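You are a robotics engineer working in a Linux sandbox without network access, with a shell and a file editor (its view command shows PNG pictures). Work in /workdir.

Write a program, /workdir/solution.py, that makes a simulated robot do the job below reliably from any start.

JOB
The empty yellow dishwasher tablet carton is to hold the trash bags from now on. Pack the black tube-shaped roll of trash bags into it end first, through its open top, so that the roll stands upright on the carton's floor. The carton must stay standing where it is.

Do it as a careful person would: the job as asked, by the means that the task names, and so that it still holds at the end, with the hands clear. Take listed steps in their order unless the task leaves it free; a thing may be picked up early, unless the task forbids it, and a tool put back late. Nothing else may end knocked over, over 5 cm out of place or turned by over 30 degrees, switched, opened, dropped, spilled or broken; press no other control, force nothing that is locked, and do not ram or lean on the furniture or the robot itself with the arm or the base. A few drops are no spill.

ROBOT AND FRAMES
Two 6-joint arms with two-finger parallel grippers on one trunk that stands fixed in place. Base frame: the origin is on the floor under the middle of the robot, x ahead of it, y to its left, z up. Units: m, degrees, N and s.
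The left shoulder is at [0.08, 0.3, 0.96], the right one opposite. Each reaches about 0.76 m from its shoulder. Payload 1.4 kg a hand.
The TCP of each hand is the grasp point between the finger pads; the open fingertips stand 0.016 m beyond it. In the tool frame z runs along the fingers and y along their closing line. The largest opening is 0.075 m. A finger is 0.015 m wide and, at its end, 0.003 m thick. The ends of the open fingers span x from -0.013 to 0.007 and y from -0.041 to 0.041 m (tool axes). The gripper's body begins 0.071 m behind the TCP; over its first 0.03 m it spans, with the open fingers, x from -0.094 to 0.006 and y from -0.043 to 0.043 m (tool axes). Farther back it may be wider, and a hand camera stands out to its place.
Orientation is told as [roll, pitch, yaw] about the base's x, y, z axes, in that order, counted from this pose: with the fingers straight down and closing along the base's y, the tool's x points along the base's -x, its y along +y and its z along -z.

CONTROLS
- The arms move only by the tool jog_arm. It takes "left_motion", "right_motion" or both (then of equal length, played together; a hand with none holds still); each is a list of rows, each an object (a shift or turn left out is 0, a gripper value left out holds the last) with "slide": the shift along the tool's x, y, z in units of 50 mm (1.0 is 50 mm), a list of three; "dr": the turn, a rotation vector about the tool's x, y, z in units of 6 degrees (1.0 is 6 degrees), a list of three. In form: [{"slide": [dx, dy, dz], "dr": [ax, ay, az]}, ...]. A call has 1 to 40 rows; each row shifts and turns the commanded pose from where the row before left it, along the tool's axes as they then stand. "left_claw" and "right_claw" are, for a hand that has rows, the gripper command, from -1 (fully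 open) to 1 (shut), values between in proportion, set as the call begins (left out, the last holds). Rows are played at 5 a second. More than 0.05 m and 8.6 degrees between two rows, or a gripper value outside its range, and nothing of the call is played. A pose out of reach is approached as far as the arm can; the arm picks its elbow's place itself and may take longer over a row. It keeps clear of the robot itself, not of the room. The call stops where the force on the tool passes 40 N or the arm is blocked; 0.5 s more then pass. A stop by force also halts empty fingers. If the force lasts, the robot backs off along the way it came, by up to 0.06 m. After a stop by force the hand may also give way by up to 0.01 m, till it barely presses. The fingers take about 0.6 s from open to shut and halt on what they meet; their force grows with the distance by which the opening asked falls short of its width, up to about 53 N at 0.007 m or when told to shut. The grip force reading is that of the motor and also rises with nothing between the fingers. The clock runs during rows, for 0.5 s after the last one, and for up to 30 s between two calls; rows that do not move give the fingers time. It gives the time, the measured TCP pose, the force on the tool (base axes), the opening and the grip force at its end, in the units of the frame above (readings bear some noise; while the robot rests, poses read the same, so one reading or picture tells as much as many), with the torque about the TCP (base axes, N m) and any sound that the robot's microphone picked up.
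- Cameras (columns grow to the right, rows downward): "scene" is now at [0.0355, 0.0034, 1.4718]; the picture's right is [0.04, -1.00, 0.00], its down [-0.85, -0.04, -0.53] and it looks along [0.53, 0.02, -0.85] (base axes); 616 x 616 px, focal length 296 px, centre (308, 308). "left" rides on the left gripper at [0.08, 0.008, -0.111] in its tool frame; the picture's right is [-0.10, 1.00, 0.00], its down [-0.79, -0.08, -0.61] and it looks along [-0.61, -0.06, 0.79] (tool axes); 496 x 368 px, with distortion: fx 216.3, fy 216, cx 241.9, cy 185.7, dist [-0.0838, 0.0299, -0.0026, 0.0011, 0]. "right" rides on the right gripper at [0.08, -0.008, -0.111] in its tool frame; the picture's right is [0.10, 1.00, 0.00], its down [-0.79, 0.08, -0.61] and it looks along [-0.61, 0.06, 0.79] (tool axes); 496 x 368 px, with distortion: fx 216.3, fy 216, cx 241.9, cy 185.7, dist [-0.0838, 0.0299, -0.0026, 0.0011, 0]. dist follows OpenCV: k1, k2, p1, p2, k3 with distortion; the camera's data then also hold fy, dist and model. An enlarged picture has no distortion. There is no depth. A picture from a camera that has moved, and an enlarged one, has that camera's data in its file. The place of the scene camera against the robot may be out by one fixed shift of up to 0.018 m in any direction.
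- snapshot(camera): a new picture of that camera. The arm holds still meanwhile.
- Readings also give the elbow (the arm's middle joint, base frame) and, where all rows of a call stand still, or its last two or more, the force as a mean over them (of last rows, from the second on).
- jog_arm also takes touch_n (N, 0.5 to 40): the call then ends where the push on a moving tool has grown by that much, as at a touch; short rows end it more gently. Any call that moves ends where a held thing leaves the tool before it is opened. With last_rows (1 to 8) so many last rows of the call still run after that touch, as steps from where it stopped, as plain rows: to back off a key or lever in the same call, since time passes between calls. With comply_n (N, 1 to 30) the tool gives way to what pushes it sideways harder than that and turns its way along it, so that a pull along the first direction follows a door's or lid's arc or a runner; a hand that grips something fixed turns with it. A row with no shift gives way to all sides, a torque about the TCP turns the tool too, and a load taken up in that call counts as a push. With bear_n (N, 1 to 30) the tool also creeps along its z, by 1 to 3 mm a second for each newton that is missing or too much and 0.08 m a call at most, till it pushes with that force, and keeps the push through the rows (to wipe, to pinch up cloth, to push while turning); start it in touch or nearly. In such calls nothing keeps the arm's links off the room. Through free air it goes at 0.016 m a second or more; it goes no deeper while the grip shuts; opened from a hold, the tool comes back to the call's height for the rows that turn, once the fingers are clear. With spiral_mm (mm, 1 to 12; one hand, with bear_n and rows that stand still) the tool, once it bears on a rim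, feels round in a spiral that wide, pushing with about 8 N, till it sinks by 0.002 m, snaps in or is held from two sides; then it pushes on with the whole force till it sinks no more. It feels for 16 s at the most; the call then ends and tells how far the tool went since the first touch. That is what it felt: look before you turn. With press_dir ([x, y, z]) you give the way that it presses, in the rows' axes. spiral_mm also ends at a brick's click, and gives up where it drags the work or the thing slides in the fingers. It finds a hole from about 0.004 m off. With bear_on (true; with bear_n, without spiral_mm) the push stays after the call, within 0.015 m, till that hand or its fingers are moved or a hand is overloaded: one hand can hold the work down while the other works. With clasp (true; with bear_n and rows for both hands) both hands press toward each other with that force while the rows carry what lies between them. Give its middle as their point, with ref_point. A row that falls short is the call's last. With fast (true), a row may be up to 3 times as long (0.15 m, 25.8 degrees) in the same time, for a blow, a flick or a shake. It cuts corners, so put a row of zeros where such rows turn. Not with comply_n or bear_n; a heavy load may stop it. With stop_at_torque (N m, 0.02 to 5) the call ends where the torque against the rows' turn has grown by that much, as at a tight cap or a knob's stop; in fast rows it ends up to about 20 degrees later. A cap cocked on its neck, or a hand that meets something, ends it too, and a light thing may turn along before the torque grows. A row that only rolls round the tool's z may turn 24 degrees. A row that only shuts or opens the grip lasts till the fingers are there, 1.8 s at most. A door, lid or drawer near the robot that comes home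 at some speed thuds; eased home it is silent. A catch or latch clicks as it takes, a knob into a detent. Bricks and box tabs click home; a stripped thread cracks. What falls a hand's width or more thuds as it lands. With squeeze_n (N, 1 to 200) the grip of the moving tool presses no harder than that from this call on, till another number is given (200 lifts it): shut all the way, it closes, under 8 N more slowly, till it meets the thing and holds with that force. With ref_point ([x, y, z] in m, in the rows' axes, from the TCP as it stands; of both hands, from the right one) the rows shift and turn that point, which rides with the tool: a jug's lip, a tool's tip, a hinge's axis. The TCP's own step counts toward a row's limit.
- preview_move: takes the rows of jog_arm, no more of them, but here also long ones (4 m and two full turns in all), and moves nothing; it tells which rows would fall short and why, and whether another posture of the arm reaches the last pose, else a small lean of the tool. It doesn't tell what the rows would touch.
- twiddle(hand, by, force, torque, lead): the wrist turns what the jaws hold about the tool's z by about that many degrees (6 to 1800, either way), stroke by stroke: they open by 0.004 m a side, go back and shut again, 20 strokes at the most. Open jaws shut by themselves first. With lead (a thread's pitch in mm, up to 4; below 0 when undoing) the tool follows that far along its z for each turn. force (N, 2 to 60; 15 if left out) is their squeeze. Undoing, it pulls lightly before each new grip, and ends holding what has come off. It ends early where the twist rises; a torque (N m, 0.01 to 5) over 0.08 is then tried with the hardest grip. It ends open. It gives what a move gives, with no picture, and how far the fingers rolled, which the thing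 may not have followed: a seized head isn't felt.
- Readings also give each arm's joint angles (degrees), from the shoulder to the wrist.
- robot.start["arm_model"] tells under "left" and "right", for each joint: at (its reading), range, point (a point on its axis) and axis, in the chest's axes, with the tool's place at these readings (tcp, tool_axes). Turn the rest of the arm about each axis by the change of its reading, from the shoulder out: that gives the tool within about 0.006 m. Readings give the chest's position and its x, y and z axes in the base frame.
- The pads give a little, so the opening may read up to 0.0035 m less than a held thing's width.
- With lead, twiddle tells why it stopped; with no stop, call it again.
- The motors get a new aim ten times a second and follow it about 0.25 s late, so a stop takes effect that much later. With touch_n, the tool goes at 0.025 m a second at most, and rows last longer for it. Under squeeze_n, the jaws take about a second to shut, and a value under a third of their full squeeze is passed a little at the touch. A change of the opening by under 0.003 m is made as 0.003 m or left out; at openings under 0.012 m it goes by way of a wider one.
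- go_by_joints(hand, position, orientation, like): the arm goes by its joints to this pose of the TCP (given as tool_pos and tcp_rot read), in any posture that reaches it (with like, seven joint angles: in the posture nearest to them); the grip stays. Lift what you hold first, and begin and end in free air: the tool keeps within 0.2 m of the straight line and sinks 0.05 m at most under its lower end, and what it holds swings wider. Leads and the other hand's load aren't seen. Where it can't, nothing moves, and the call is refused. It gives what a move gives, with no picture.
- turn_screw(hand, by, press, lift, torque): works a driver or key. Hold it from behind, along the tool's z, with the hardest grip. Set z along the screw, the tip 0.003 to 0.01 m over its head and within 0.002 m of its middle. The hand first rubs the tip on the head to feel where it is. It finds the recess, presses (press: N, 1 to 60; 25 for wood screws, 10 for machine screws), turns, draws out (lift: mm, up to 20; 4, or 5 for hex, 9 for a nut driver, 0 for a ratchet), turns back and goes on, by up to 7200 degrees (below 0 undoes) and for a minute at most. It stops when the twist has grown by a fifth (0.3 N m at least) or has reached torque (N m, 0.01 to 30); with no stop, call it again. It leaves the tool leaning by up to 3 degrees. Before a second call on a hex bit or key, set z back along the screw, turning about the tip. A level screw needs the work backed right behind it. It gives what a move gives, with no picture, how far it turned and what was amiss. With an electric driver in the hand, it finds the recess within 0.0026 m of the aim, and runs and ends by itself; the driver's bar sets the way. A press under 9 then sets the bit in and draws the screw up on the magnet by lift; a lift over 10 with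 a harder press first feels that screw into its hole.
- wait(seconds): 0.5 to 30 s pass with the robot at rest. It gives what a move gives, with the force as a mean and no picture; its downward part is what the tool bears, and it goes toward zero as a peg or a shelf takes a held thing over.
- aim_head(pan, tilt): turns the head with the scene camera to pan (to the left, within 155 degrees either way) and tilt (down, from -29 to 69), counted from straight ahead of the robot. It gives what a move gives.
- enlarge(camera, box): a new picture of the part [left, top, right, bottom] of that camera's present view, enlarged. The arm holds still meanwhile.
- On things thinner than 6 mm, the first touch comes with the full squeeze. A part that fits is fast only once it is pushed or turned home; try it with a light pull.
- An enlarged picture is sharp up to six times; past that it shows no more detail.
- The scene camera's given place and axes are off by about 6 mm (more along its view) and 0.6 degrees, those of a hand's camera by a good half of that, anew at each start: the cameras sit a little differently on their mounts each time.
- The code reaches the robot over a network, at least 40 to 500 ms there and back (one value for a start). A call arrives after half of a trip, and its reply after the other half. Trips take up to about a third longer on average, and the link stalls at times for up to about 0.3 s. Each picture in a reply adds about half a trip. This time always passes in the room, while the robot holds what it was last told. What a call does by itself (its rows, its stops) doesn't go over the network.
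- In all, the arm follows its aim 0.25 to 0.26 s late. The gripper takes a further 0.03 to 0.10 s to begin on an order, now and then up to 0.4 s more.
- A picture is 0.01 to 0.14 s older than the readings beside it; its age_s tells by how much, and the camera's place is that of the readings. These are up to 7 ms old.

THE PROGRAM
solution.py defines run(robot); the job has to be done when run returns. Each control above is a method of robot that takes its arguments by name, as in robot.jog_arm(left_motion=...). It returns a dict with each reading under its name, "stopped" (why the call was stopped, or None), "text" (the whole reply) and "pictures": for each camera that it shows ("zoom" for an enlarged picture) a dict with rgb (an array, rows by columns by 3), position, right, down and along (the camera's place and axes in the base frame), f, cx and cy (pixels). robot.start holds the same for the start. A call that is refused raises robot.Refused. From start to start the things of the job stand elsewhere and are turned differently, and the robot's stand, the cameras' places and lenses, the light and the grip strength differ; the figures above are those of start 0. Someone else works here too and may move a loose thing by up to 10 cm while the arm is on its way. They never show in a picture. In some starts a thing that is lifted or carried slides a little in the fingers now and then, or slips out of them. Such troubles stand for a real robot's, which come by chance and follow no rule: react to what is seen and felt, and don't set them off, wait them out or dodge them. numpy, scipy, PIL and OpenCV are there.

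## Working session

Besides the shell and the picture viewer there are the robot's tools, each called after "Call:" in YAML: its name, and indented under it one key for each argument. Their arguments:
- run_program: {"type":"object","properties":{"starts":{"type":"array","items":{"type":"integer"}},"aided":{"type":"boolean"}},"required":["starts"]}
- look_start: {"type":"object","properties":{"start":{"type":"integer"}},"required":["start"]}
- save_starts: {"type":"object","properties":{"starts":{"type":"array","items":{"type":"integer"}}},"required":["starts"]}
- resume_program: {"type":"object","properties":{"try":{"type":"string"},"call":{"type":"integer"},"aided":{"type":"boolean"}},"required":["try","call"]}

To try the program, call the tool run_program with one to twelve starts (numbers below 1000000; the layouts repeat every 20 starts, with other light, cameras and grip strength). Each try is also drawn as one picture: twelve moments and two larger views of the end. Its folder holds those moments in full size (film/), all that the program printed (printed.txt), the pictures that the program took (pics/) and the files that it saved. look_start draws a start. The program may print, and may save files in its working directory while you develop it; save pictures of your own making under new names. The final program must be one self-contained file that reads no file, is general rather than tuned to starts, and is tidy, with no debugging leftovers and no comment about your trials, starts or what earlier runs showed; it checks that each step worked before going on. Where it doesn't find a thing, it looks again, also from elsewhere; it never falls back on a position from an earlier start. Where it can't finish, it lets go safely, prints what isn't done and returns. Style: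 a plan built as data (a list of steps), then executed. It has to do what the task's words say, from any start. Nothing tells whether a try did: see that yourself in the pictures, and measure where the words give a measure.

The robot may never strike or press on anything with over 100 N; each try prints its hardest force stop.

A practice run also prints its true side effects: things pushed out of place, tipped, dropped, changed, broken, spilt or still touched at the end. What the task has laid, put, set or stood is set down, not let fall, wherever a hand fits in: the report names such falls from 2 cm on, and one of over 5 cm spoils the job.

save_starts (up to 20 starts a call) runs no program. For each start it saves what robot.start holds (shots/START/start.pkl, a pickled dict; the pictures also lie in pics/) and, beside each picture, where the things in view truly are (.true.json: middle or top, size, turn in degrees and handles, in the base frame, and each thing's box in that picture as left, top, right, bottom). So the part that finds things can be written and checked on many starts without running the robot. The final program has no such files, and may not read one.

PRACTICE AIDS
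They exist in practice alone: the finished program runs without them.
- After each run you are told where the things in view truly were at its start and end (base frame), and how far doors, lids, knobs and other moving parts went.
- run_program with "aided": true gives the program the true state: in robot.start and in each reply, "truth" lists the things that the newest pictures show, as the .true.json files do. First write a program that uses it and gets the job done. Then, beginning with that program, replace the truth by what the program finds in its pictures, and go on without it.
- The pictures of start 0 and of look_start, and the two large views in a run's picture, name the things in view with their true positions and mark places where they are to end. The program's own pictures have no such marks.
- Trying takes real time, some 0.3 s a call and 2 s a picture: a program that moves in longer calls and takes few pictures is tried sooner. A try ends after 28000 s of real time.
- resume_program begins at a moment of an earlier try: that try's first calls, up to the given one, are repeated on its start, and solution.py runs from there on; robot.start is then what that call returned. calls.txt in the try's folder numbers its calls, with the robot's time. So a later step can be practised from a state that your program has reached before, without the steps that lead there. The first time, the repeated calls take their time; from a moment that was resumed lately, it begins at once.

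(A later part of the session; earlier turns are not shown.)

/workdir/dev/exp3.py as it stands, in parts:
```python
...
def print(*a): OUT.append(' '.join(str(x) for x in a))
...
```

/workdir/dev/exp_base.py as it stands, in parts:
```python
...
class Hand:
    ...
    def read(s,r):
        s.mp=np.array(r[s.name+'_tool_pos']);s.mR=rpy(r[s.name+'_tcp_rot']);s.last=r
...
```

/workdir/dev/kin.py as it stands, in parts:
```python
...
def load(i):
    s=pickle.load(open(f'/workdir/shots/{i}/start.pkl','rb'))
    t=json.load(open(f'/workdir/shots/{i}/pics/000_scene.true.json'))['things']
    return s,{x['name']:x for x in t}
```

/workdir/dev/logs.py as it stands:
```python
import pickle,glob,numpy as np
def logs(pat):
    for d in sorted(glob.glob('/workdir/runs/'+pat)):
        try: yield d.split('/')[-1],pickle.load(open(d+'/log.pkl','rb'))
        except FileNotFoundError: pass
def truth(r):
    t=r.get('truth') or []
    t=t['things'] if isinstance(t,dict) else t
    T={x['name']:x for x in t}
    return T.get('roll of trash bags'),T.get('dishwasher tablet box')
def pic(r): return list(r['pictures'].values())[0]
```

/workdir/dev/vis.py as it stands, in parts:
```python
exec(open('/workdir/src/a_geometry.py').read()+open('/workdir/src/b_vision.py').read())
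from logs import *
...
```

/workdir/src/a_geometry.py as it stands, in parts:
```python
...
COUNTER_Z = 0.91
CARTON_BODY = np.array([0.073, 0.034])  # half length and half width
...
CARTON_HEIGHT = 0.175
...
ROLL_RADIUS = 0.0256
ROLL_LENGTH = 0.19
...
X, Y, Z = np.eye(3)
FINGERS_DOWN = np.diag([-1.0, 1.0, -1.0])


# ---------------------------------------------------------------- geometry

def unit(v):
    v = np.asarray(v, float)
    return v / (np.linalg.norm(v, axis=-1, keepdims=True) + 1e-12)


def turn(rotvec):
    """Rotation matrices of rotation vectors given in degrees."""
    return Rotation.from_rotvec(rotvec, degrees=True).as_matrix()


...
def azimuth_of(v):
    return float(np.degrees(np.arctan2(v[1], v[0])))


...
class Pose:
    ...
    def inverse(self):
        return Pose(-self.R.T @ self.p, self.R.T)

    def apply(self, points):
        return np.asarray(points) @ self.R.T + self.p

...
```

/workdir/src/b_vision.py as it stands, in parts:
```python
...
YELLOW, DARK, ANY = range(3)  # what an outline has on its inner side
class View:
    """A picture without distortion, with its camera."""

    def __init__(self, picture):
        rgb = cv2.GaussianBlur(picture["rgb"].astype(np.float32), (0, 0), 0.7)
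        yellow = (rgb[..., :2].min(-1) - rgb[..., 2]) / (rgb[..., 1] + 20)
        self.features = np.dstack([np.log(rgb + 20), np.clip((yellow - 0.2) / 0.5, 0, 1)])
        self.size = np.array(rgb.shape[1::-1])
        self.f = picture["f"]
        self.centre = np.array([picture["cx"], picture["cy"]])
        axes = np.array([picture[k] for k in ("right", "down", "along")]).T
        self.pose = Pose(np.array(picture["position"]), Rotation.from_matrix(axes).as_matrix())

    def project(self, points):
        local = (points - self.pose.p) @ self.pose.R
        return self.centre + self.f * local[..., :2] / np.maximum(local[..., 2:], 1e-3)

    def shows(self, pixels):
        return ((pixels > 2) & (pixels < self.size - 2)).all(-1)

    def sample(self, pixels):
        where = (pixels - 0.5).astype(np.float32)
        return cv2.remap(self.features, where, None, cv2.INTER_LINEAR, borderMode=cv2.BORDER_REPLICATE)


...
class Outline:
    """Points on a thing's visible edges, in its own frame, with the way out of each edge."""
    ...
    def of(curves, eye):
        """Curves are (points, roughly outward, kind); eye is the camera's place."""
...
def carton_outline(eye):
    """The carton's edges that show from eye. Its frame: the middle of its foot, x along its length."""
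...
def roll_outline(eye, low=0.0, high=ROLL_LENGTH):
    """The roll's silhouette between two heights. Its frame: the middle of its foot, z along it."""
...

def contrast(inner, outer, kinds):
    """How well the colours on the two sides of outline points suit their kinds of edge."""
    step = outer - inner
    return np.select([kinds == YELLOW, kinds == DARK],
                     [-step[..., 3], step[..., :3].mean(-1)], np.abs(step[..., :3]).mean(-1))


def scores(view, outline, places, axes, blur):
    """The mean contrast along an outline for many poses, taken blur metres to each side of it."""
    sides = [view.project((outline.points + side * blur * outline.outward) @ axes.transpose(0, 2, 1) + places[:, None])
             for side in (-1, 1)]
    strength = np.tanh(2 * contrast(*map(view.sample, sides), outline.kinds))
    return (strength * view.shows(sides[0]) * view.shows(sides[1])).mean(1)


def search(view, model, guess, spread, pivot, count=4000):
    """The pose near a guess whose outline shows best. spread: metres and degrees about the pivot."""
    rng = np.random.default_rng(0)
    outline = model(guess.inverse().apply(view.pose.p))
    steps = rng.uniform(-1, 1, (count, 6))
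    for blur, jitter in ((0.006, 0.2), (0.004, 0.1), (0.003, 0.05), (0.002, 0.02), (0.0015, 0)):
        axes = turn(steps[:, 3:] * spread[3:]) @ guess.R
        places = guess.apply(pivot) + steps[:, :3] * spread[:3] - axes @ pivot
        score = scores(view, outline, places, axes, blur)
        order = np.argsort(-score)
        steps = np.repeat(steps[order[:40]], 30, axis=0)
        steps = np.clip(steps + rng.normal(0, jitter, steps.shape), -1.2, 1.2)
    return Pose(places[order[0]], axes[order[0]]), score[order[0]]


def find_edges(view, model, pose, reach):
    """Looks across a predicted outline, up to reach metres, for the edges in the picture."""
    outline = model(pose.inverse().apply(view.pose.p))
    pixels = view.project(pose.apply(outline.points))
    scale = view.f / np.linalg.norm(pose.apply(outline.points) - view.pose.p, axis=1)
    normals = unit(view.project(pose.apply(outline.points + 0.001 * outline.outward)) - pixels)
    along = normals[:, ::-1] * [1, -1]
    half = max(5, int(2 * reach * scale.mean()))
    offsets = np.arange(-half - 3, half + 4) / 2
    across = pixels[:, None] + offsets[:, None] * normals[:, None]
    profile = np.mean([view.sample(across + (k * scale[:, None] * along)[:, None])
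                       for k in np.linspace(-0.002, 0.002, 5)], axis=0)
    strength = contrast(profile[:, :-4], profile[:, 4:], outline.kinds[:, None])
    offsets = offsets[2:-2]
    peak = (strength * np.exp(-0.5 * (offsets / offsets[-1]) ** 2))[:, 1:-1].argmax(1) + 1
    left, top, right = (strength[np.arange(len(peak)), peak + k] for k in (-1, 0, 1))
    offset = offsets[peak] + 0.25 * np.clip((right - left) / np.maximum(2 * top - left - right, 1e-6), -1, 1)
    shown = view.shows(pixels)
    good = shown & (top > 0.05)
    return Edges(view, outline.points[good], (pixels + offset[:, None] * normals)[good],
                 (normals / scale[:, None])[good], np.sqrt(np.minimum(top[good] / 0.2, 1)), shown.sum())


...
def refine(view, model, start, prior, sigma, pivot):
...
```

View /tmp/a.png

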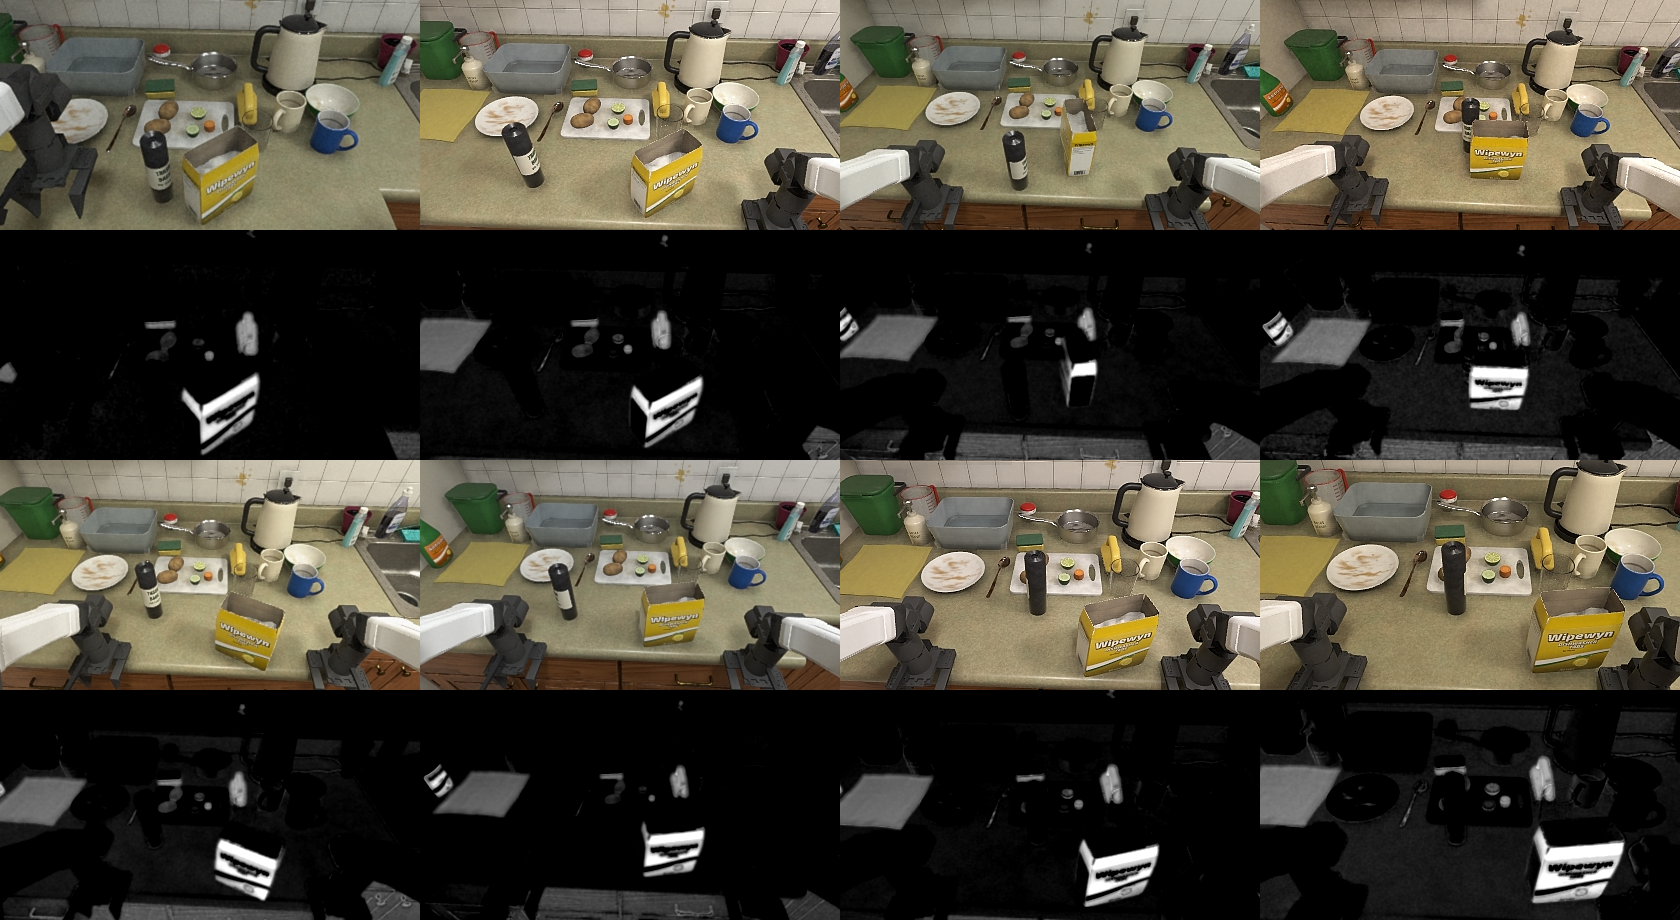

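```bash
cd /workdir && python - <<'EOF'
s=open('src/b_vision.py').read()
old=s[s.index("    def shows(self, pixels):"):s.index("    def sample(self")]
new='''    def shows(self, points):
        """Which points lie in the picture, and not behind a wall of the carton."""
        pixels = self.project(points)
        shown = ((pixels > 3) & (pixels < self.size - 3)).all(-1)
        if self.carton is None:
            return shown
        start = self.carton.inverse().apply(points)
        ray = self.carton.inverse().apply(self.pose.p) - start
        walls = np.array([(side * CARTON_BODY - start[..., :2]) / (ray[..., :2] + 1e-9) for side in (-1, 1)])
        enter, leave = walls.min(0).max(-1), walls.max(0).min(-1)
        for t in (enter, leave):
            shown &= (enter > leave) | (t < 0) | (start[..., 2] + t * ray[..., 2] > CARTON_HEIGHT + 0.002)
        return shown

'''
s=s.replace(old,new)
s=s.replace('''    """A picture without distortion, with its camera."""

    def __init__(self, picture):
''','''    """A picture without distortion, with its camera, and the carton where that may hide what is sought."""

    def __init__(self, picture, carton=None):
        self.carton = carton
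''')
old=s[s.index("    sides = [view.project((outline"):s.index("def search(")]
new='''    def placed(points):
        return points @ axes.transpose(0, 2, 1) + places[:, None]

    inner, outer = (view.sample(view.project(placed(outline.points + side * outline.outward))) for side in (-blur, blur))
    return (np.tanh(2 * contrast(inner, outer, outline.kinds)) * view.shows(placed(outline.points))).mean(1)


'''
s=s.replace(old,new).replace("shown = view.shows(pixels)\n","shown = view.shows(pose.apply(outline.points))\n")
s=s.replace('''def contrast(inner''','''def finger_outline(eye):
    """The edges of the open fingers as their own hand's camera shows them, in the tool frame."""
    curves = []
    for side in (1, -1):
        for start, end, count, outward in FINGER_EDGES:
            curve = np.linspace(start, end, count + 2)[1:-1]
            curves.append((curve * [1, side, 1], outward * [1, side, 1], DARK))
    return Outline.of(curves, eye)


def contrast(inner''')
open('src/b_vision.py','w').write(s)
g=open('src/a_geometry.py').read()
g=g.replace('''FINGERS_DOWN = np.diag([-1.0, 1.0, -1.0])
''','''FINGERS_DOWN = np.diag([-1.0, 1.0, -1.0])
FINGER_EDGES = [  # of one open finger, in the tool frame: from, to, points on it, way out
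    ([0.0057, 0.0401, 0.0152], [0.0058, 0.0448, -0.0110], 8, Y),
    ([0.0058, 0.0448, -0.0110], [0.0059, 0.0610, -0.0497], 12, Y),
    ([-0.0126, 0.0375, 0.0084], [-0.0918, 0.0377, -0.0944], 14, -Y),
    ([0.0057, 0.0376, 0.0152], [0.0057, 0.0404, 0.0152], 3, Z),
]
''')
open('src/a_geometry.py','w').write(g)
EOF
cat > src/c_find.py <<'EOF'


# ---------------------------------------------------------------- finding things on the counter

def counter_spots(step, height):
    """A grid over the part of the counter that the arms reach."""
    xs, ys = np.meshgrid(np.arange(0.26, 0.80, step), np.arange(-0.55, 0.60, step))
    return np.c_[xs.ravel(), ys.ravel(), np.full(xs.size, height)]


def facing(axes, places, eye):
    """Frames with the given z axes and x turned to the eye."""
    ys = unit(np.cross(axes, eye - places))
    return np.stack([np.cross(ys, axes), ys, np.broadcast_to(axes, ys.shape)], -1)


def distinct(found, pivot, count):
    """The best few poses that are not the same thing. found: a list of (scores, places, axes)."""
    score, places, axes = map(np.concatenate, zip(*found))
    middles = places + axes @ pivot
    poses = []
    while len(poses) < count and score.max(initial=0) > 0.15:
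        best = score.argmax()
        poses.append(Pose(places[best], axes[best]))
        score[np.linalg.norm(middles - middles[best], axis=1) < 0.04] = 0
    return poses


def carton_guesses(view):
    """Where the carton may stand, likeliest first."""
    eye = view.pose.p
    spots = counter_spots(0.008, COUNTER_Z)
    front = spots + 0.05 * unit((eye - spots) * [1, 1, 0])
    yellow = view.sample(view.project(front[:, None] + np.linspace(0.1, 0.2, 8)[:, None] * Z))[..., 3]
    spots = spots[yellow.max(1) > 0.6]
    found = [(np.zeros(0), np.zeros((0, 3)), np.zeros((0, 3, 3)))]
    for yaw in range(0, 180, 10) if len(spots) else ():
        axes = facing(Z, spots, eye) @ turn(yaw * Z)
        outline = carton_outline(turn(-yaw * Z) @ [0.45, 0, eye[2] - COUNTER_Z])
        found.append((scores(view, outline, spots, axes, 0.006), spots, axes))
    return distinct(found, CARTON_MIDDLE, 3)


def roll_guesses(view, counter_z, standing):
    """Where the roll may stand or lie, likeliest first."""
    eye = view.pose.p
    middles = counter_spots(0.006, counter_z + (ROLL_LENGTH / 2 if standing else ROLL_RADIUS))
    bare = np.median(view.sample(view.project(middles.reshape(-1, 1, 3)[::7]))[..., :3])
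    found = [(np.zeros(0), np.zeros((0, 3)), np.zeros((0, 3, 3)))]
    for axis in [Z] if standing else map(heading, range(0, 180, 8)):
        probes = middles[:, None] + np.array([0.05, 0.065, 0.08, -0.05, -0.065, -0.08])[:, None] * axis
        dark = view.sample(view.project(probes))[..., :3].max(-1) < bare - 0.4
        spots = middles[(dark.sum(1) >= 2) & ((view.shows(probes) & ~dark).sum(1) <= 2)]
        if len(spots):
            axes = facing(axis, spots, eye)
            places = spots - axes @ ROLL_MIDDLE
            outline = roll_outline(np.mean((eye - places)[:, None] @ axes, axis=(0, 1)))
            found.append((scores(view, outline, places, axes, 0.006), places, axes))
    return distinct(found, ROLL_MIDDLE, 4)
EOF
python - <<'EOF'
g=open('/workdir/src/a_geometry.py').read()
g=g.replace('''FINGERS_DOWN = np.diag''','''CARTON_MIDDLE = 0.12 * Z
ROLL_MIDDLE = ROLL_LENGTH / 2 * Z
ROLL_TOP = ROLL_LENGTH * Z
FINGERS_DOWN = np.diag''')
open('/workdir/src/a_geometry.py','w').write(g)
v=open('/workdir/dev/vis.py').read()
v=v.replace("exec(open('/workdir/src/a_geometry.py').read()+open('/workdir/src/b_vision.py').read())","import glob\nfor _f in sorted(glob.glob('/workdir/src/*.py')): exec(compile(open(_f).read(),_f,'exec'))")
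open('/workdir/dev/vis.py','w').write(v)
EOF
cd dev && cat > t_find.py <<'EOF'
from vis import *
import kin,time,os
data=[]
for n,L in logs('00[45]*'):
    D=dict(L);data.append((n,pic(D['first_scene']),*truth(D['first_scene'])))
for i in sorted(map(int,os.listdir('../shots'))):
    s,t=kin.load(i);data.append((str(i),s['pictures']['scene'],t['roll of trash bags'],t['dishwasher tablet box']))
for n,p,a,b in data:
    t=time.time();v=View(p);G=carton_guesses(v);t1=time.time()-t
    line=f'{n:13s}'
    for g in G:
        sc=scores(v,carton_outline(g.inverse().apply(v.pose.p)),g.p[None],g.R[None],.006)[0]
        line+=f" {(g.p-b['centre'])[:2]*1000} {(azimuth_of(g.R[:,0])-b['yaw']+90)%180-90:.0f} {sc:.2f}"
    C,sc=search(v,carton_outline,G[0],np.array([.02,.02,.02,1,1,10]),CARTON_MIDDLE);C,e=refine(v,carton_outline,C,G[0],np.array([.03,.03,.015,.7,.7,10]),CARTON_MIDDLE)
    v.carton=C
    t=time.time();R=roll_guesses(v,C.p[2],True);line+=f' |{t1:.1f} {time.time()-t:.1f}|'
    for g in R:
        sc=scores(v,roll_outline(g.inverse().apply(v.pose.p)),g.p[None],g.R[None],.006)[0]
        line+=f" {((g.p-a['centre'])[:2]*1000).round().astype(int)} {sc:.2f}"
    print(line)
EOF
python t_find.py
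```

```text
004_start0    [-9. -5.] 1 0.51 [15. 67.] 61 0.32 [ 39. -13.] -1 0.29 |0.3 0.1| [ -6 -12] 0.48 [138 300] 0.30 [ 30 258] 0.29 [120 234] 0.29
004_start1    [-20.  -5.] 6 0.48 [12. 67.] 57 0.34 [ 36. -21.] -45 0.29 |0.3 0.1| [-24  -9] 0.70 [ -78 -591] 0.35 [-156 -549] 0.34 [-198  261] 0.31
004_start3    [-21.  -1.] -7 0.31 [  3. 655.] 40 0.28 [-13. -41.] -21 0.25 |0.2 0.1| [-19  11] 0.62 [-139 -349] 0.35 [ -61 -385] 0.33 [ 347 -385] 0.33
004_start5    [0. 6.] 2 0.73 [48. -2.] 2 0.45 [ 0. 54.] 9 0.42 |0.5 0.1| [-9  8] 0.43 [-195 -292] 0.32 [-261 -262] 0.29 [-165  266] 0.27
005_start109  [-2. -4.] 1 0.74 [46. -4.] 3 0.31 [-18. -44.] -6 0.26 |0.4 0.1| [-2 -3] 0.55 [-146 -507] 0.34 [136  51] 0.33 [-194 -489] 0.31
005_start130  [-3. 10.] -3 0.75 [-11.  50.] 2 0.39 [ 37. -14.] 65 0.38 |0.4 0.1| [-9  7] 0.77 [-273 -191] 0.36 [-135 -497] 0.33 [-219 -455] 0.33
005_start151  [3. 8.] 5 0.54 [ 75. -32.] -27 0.36 [115. 672.] -59 0.31 |0.4 0.1| [5 3] 0.71 [65  9] 0.52 [-37  -3] 0.41 [-223 -345] 0.36
005_start174  [-3.  5.] -4 0.51 [-43. -11.] -48 0.28 [ 29. -19.] -35 0.34 |0.5 0.1| [-9 -2] 0.70 [45  4] 0.54 [93 10] 0.45 [-51  -2] 0.39
005_start24   [10. 12.] 9 0.36 [-22.  44.] -78 0.35 [-30. -28.] 73 0.32 |0.2 0.1| [10 -2] 0.68 [-128 -506] 0.35 [ -38 -548] 0.33 [46 22] 0.32
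005_start46   [-15.   1.] -4 0.71 [41. 17.] 7 0.44 [-23. -39.] -8 0.41 |0.4 0.1| [-8  2] 0.74 [-110 -592] 0.34 [118  80] 0.33 [-194 -550] 0.31
005_start67   [-18.   7.] 5 0.53 [30. -1.] 7 0.46 [ 6. 39.] 1 0.37 |0.4 0.1| [-14   8] 0.63 [28 20] 0.39 [-122 -352] 0.36 [ -86 -388] 0.33
005_start88   [1. 3.] -1 0.51 [-31.  35.] -88 0.34 [ 49. 603.] 44 0.30 |0.4 0.1| [3 9] 0.58 [-117 -399] 0.38 [117  27] 0.38 [-159 -351] 0.35
0             [-9. -5.] 1 0.50 [15. 59.] 50 0.33 [31. -5.] -39 0.29 |0.4 0.1| [ -6 -12] 0.55 [ 36 270] 0.32 [156 312] 0.32 [300 444] 0.29
1             [-20.  -5.] 3 0.52 [ 28. -13.] -46 0.32 [12. 67.] 54 0.31 |0.3 0.1| [-24  -9] 0.71 [-192  261] 0.36 [ -72 -597] 0.35 [-156 -549] 0.32
2             [-2. -1.] 4 0.45 [110. 663.] -83 0.32 [30. 55.] 43 0.31 |0.3 0.1| [-3 -5] 0.60 [ -75 -431] 0.33 [-171 -389] 0.33 [-135 -413] 0.29
3             [-21. -17.] -20 0.34 [-21.  23.] -16 0.31 [ -5. 655.] 40 0.28 |0.2 0.1| [-19  11] 0.54 [ -61 -403] 0.35 [-139 -355] 0.31 [-109 -385] 0.30
4             [ -6. -12.] -4 0.43 [ 26. 684.] 60 0.29 [-70.   4.] -4 0.27 |0.2 0.1| [-8 -8] 0.66 [-158 -512] 0.35 [-74 118] 0.33 [ -86 -584] 0.33
5             [8. 6.] 0 0.75 [ 48. -10.] 9 0.46 [ 0. 54.] 7 0.34 |0.4 0.1| [-15   2] 0.42 [-195 -292] 0.35 [-255 -256] 0.33 [-165 -328] 0.29
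6             [-7.  9.] -5 0.71 [41. 17.] 6 0.46 [-15. -31.] 1 0.42 |0.4 0.1| [-2  2] 0.75 [124  86] 0.35 [-104 -592] 0.33 [-188 -544] 0.32
7             [-10.  -9.] 4 0.76 [ 38. -17.] 5 0.51 [-34. -41.] -2 0.32 |0.5 0.1| [-14 -10] 0.64 [28  2] 0.44 [-128 -364] 0.37 [ -62 -382] 0.35
8             [-15. -13.] -4 0.50 [ 33. 587.] 43 0.29 [113. 659.] 43 0.29 |0.3 0.1| [ -9 -15] 0.55 [-123 -417] 0.40 [-159 -369] 0.36 [-195 -285] 0.34
9             [-2. -4.] 2 0.75 [46. -4.] 3 0.47 [-18. -44.] -5 0.29 |0.3 0.1| [-2 -3] 0.68 [-164 -537] 0.33 [-230 -465] 0.30 [-254 -531] 0.28
10            [13.  2.] -4 0.74 [ 5. 42.] 1 0.42 [ 53. -22.] 64 0.34 |0.4 0.1| [3 1] 0.74 [-153 -521] 0.33 [-213 -461] 0.33 [-237   85] 0.31
11            [-13.   0.] 6 0.49 [ 67. -40.] -26 0.34 [51. 64.] 56 0.31 |0.5 0.1| [-7 -9] 0.69 [59  3] 0.55 [101   9] 0.43 [-49  -9] 0.37
12            [-8.  9.] -0 0.49 [ 72. 649.] 37 0.31 [104. -23.] -22 0.28 |0.3 0.1| [-3 14] 0.63 [ 339 -424] 0.40 [ -57 -442] 0.35 [-123 -370] 0.33
13            [ 0. -5.] 3 0.52 [ 40. -13.] 13 0.47 [-24. -37.] 8 0.32 |0.4 0.1| [-9 -8] 0.65 [-153 -566] 0.34 [105  40] 0.31 [-249 -590] 0.32
14            [-3.  5.] -11 0.57 [-43. -11.] -45 0.28 [ 29. -19.] -32 0.32 |0.4 0.1| [-3  4] 0.72 [39 10] 0.50 [-45  -2] 0.41 [-243 -350] 0.34
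15            [3. 4.] 2 0.53 [ 59. -28.] 49 0.32 [-21.  52.] -12 0.31 |0.3 0.1| [0 6] 0.73 [ -96 -486] 0.34 [126  60] 0.32 [-198 -450] 0.30
16            [-4. -2.] 3 0.46 [ -4. -50.] -34 0.29 [ 68. 654.] 31 0.29 |0.3 0.1| [-13  -6] 0.66 [-259 -354] 0.35 [-223 -384] 0.32 [-169 -396] 0.31
17            [-11.   7.] 3 0.46 [101.  -1.] 13 0.29 [-59.  55.] -61 0.23 |0.2 0.1| [8 4] 0.67 [50 22] 0.48 [-34 -14] 0.44 [-190 -506] 0.34
18            [-10.   6.] -1 0.72 [ 30. -18.] 8 0.36 [-18. -34.] 3 0.32 |0.4 0.1| [-6  5] 0.69 [144 293] 0.33 [78 17] 0.32 [264 473] 0.32
19            [-2.  4.] 2 0.56 [ 38. -12.] 11 0.41 [-34. -28.] 5 0.36 |0.4 0.1| [-11  -3] 0.67 [31  9] 0.36 [-197 -549] 0.35 [-233 -507] 0.35
```

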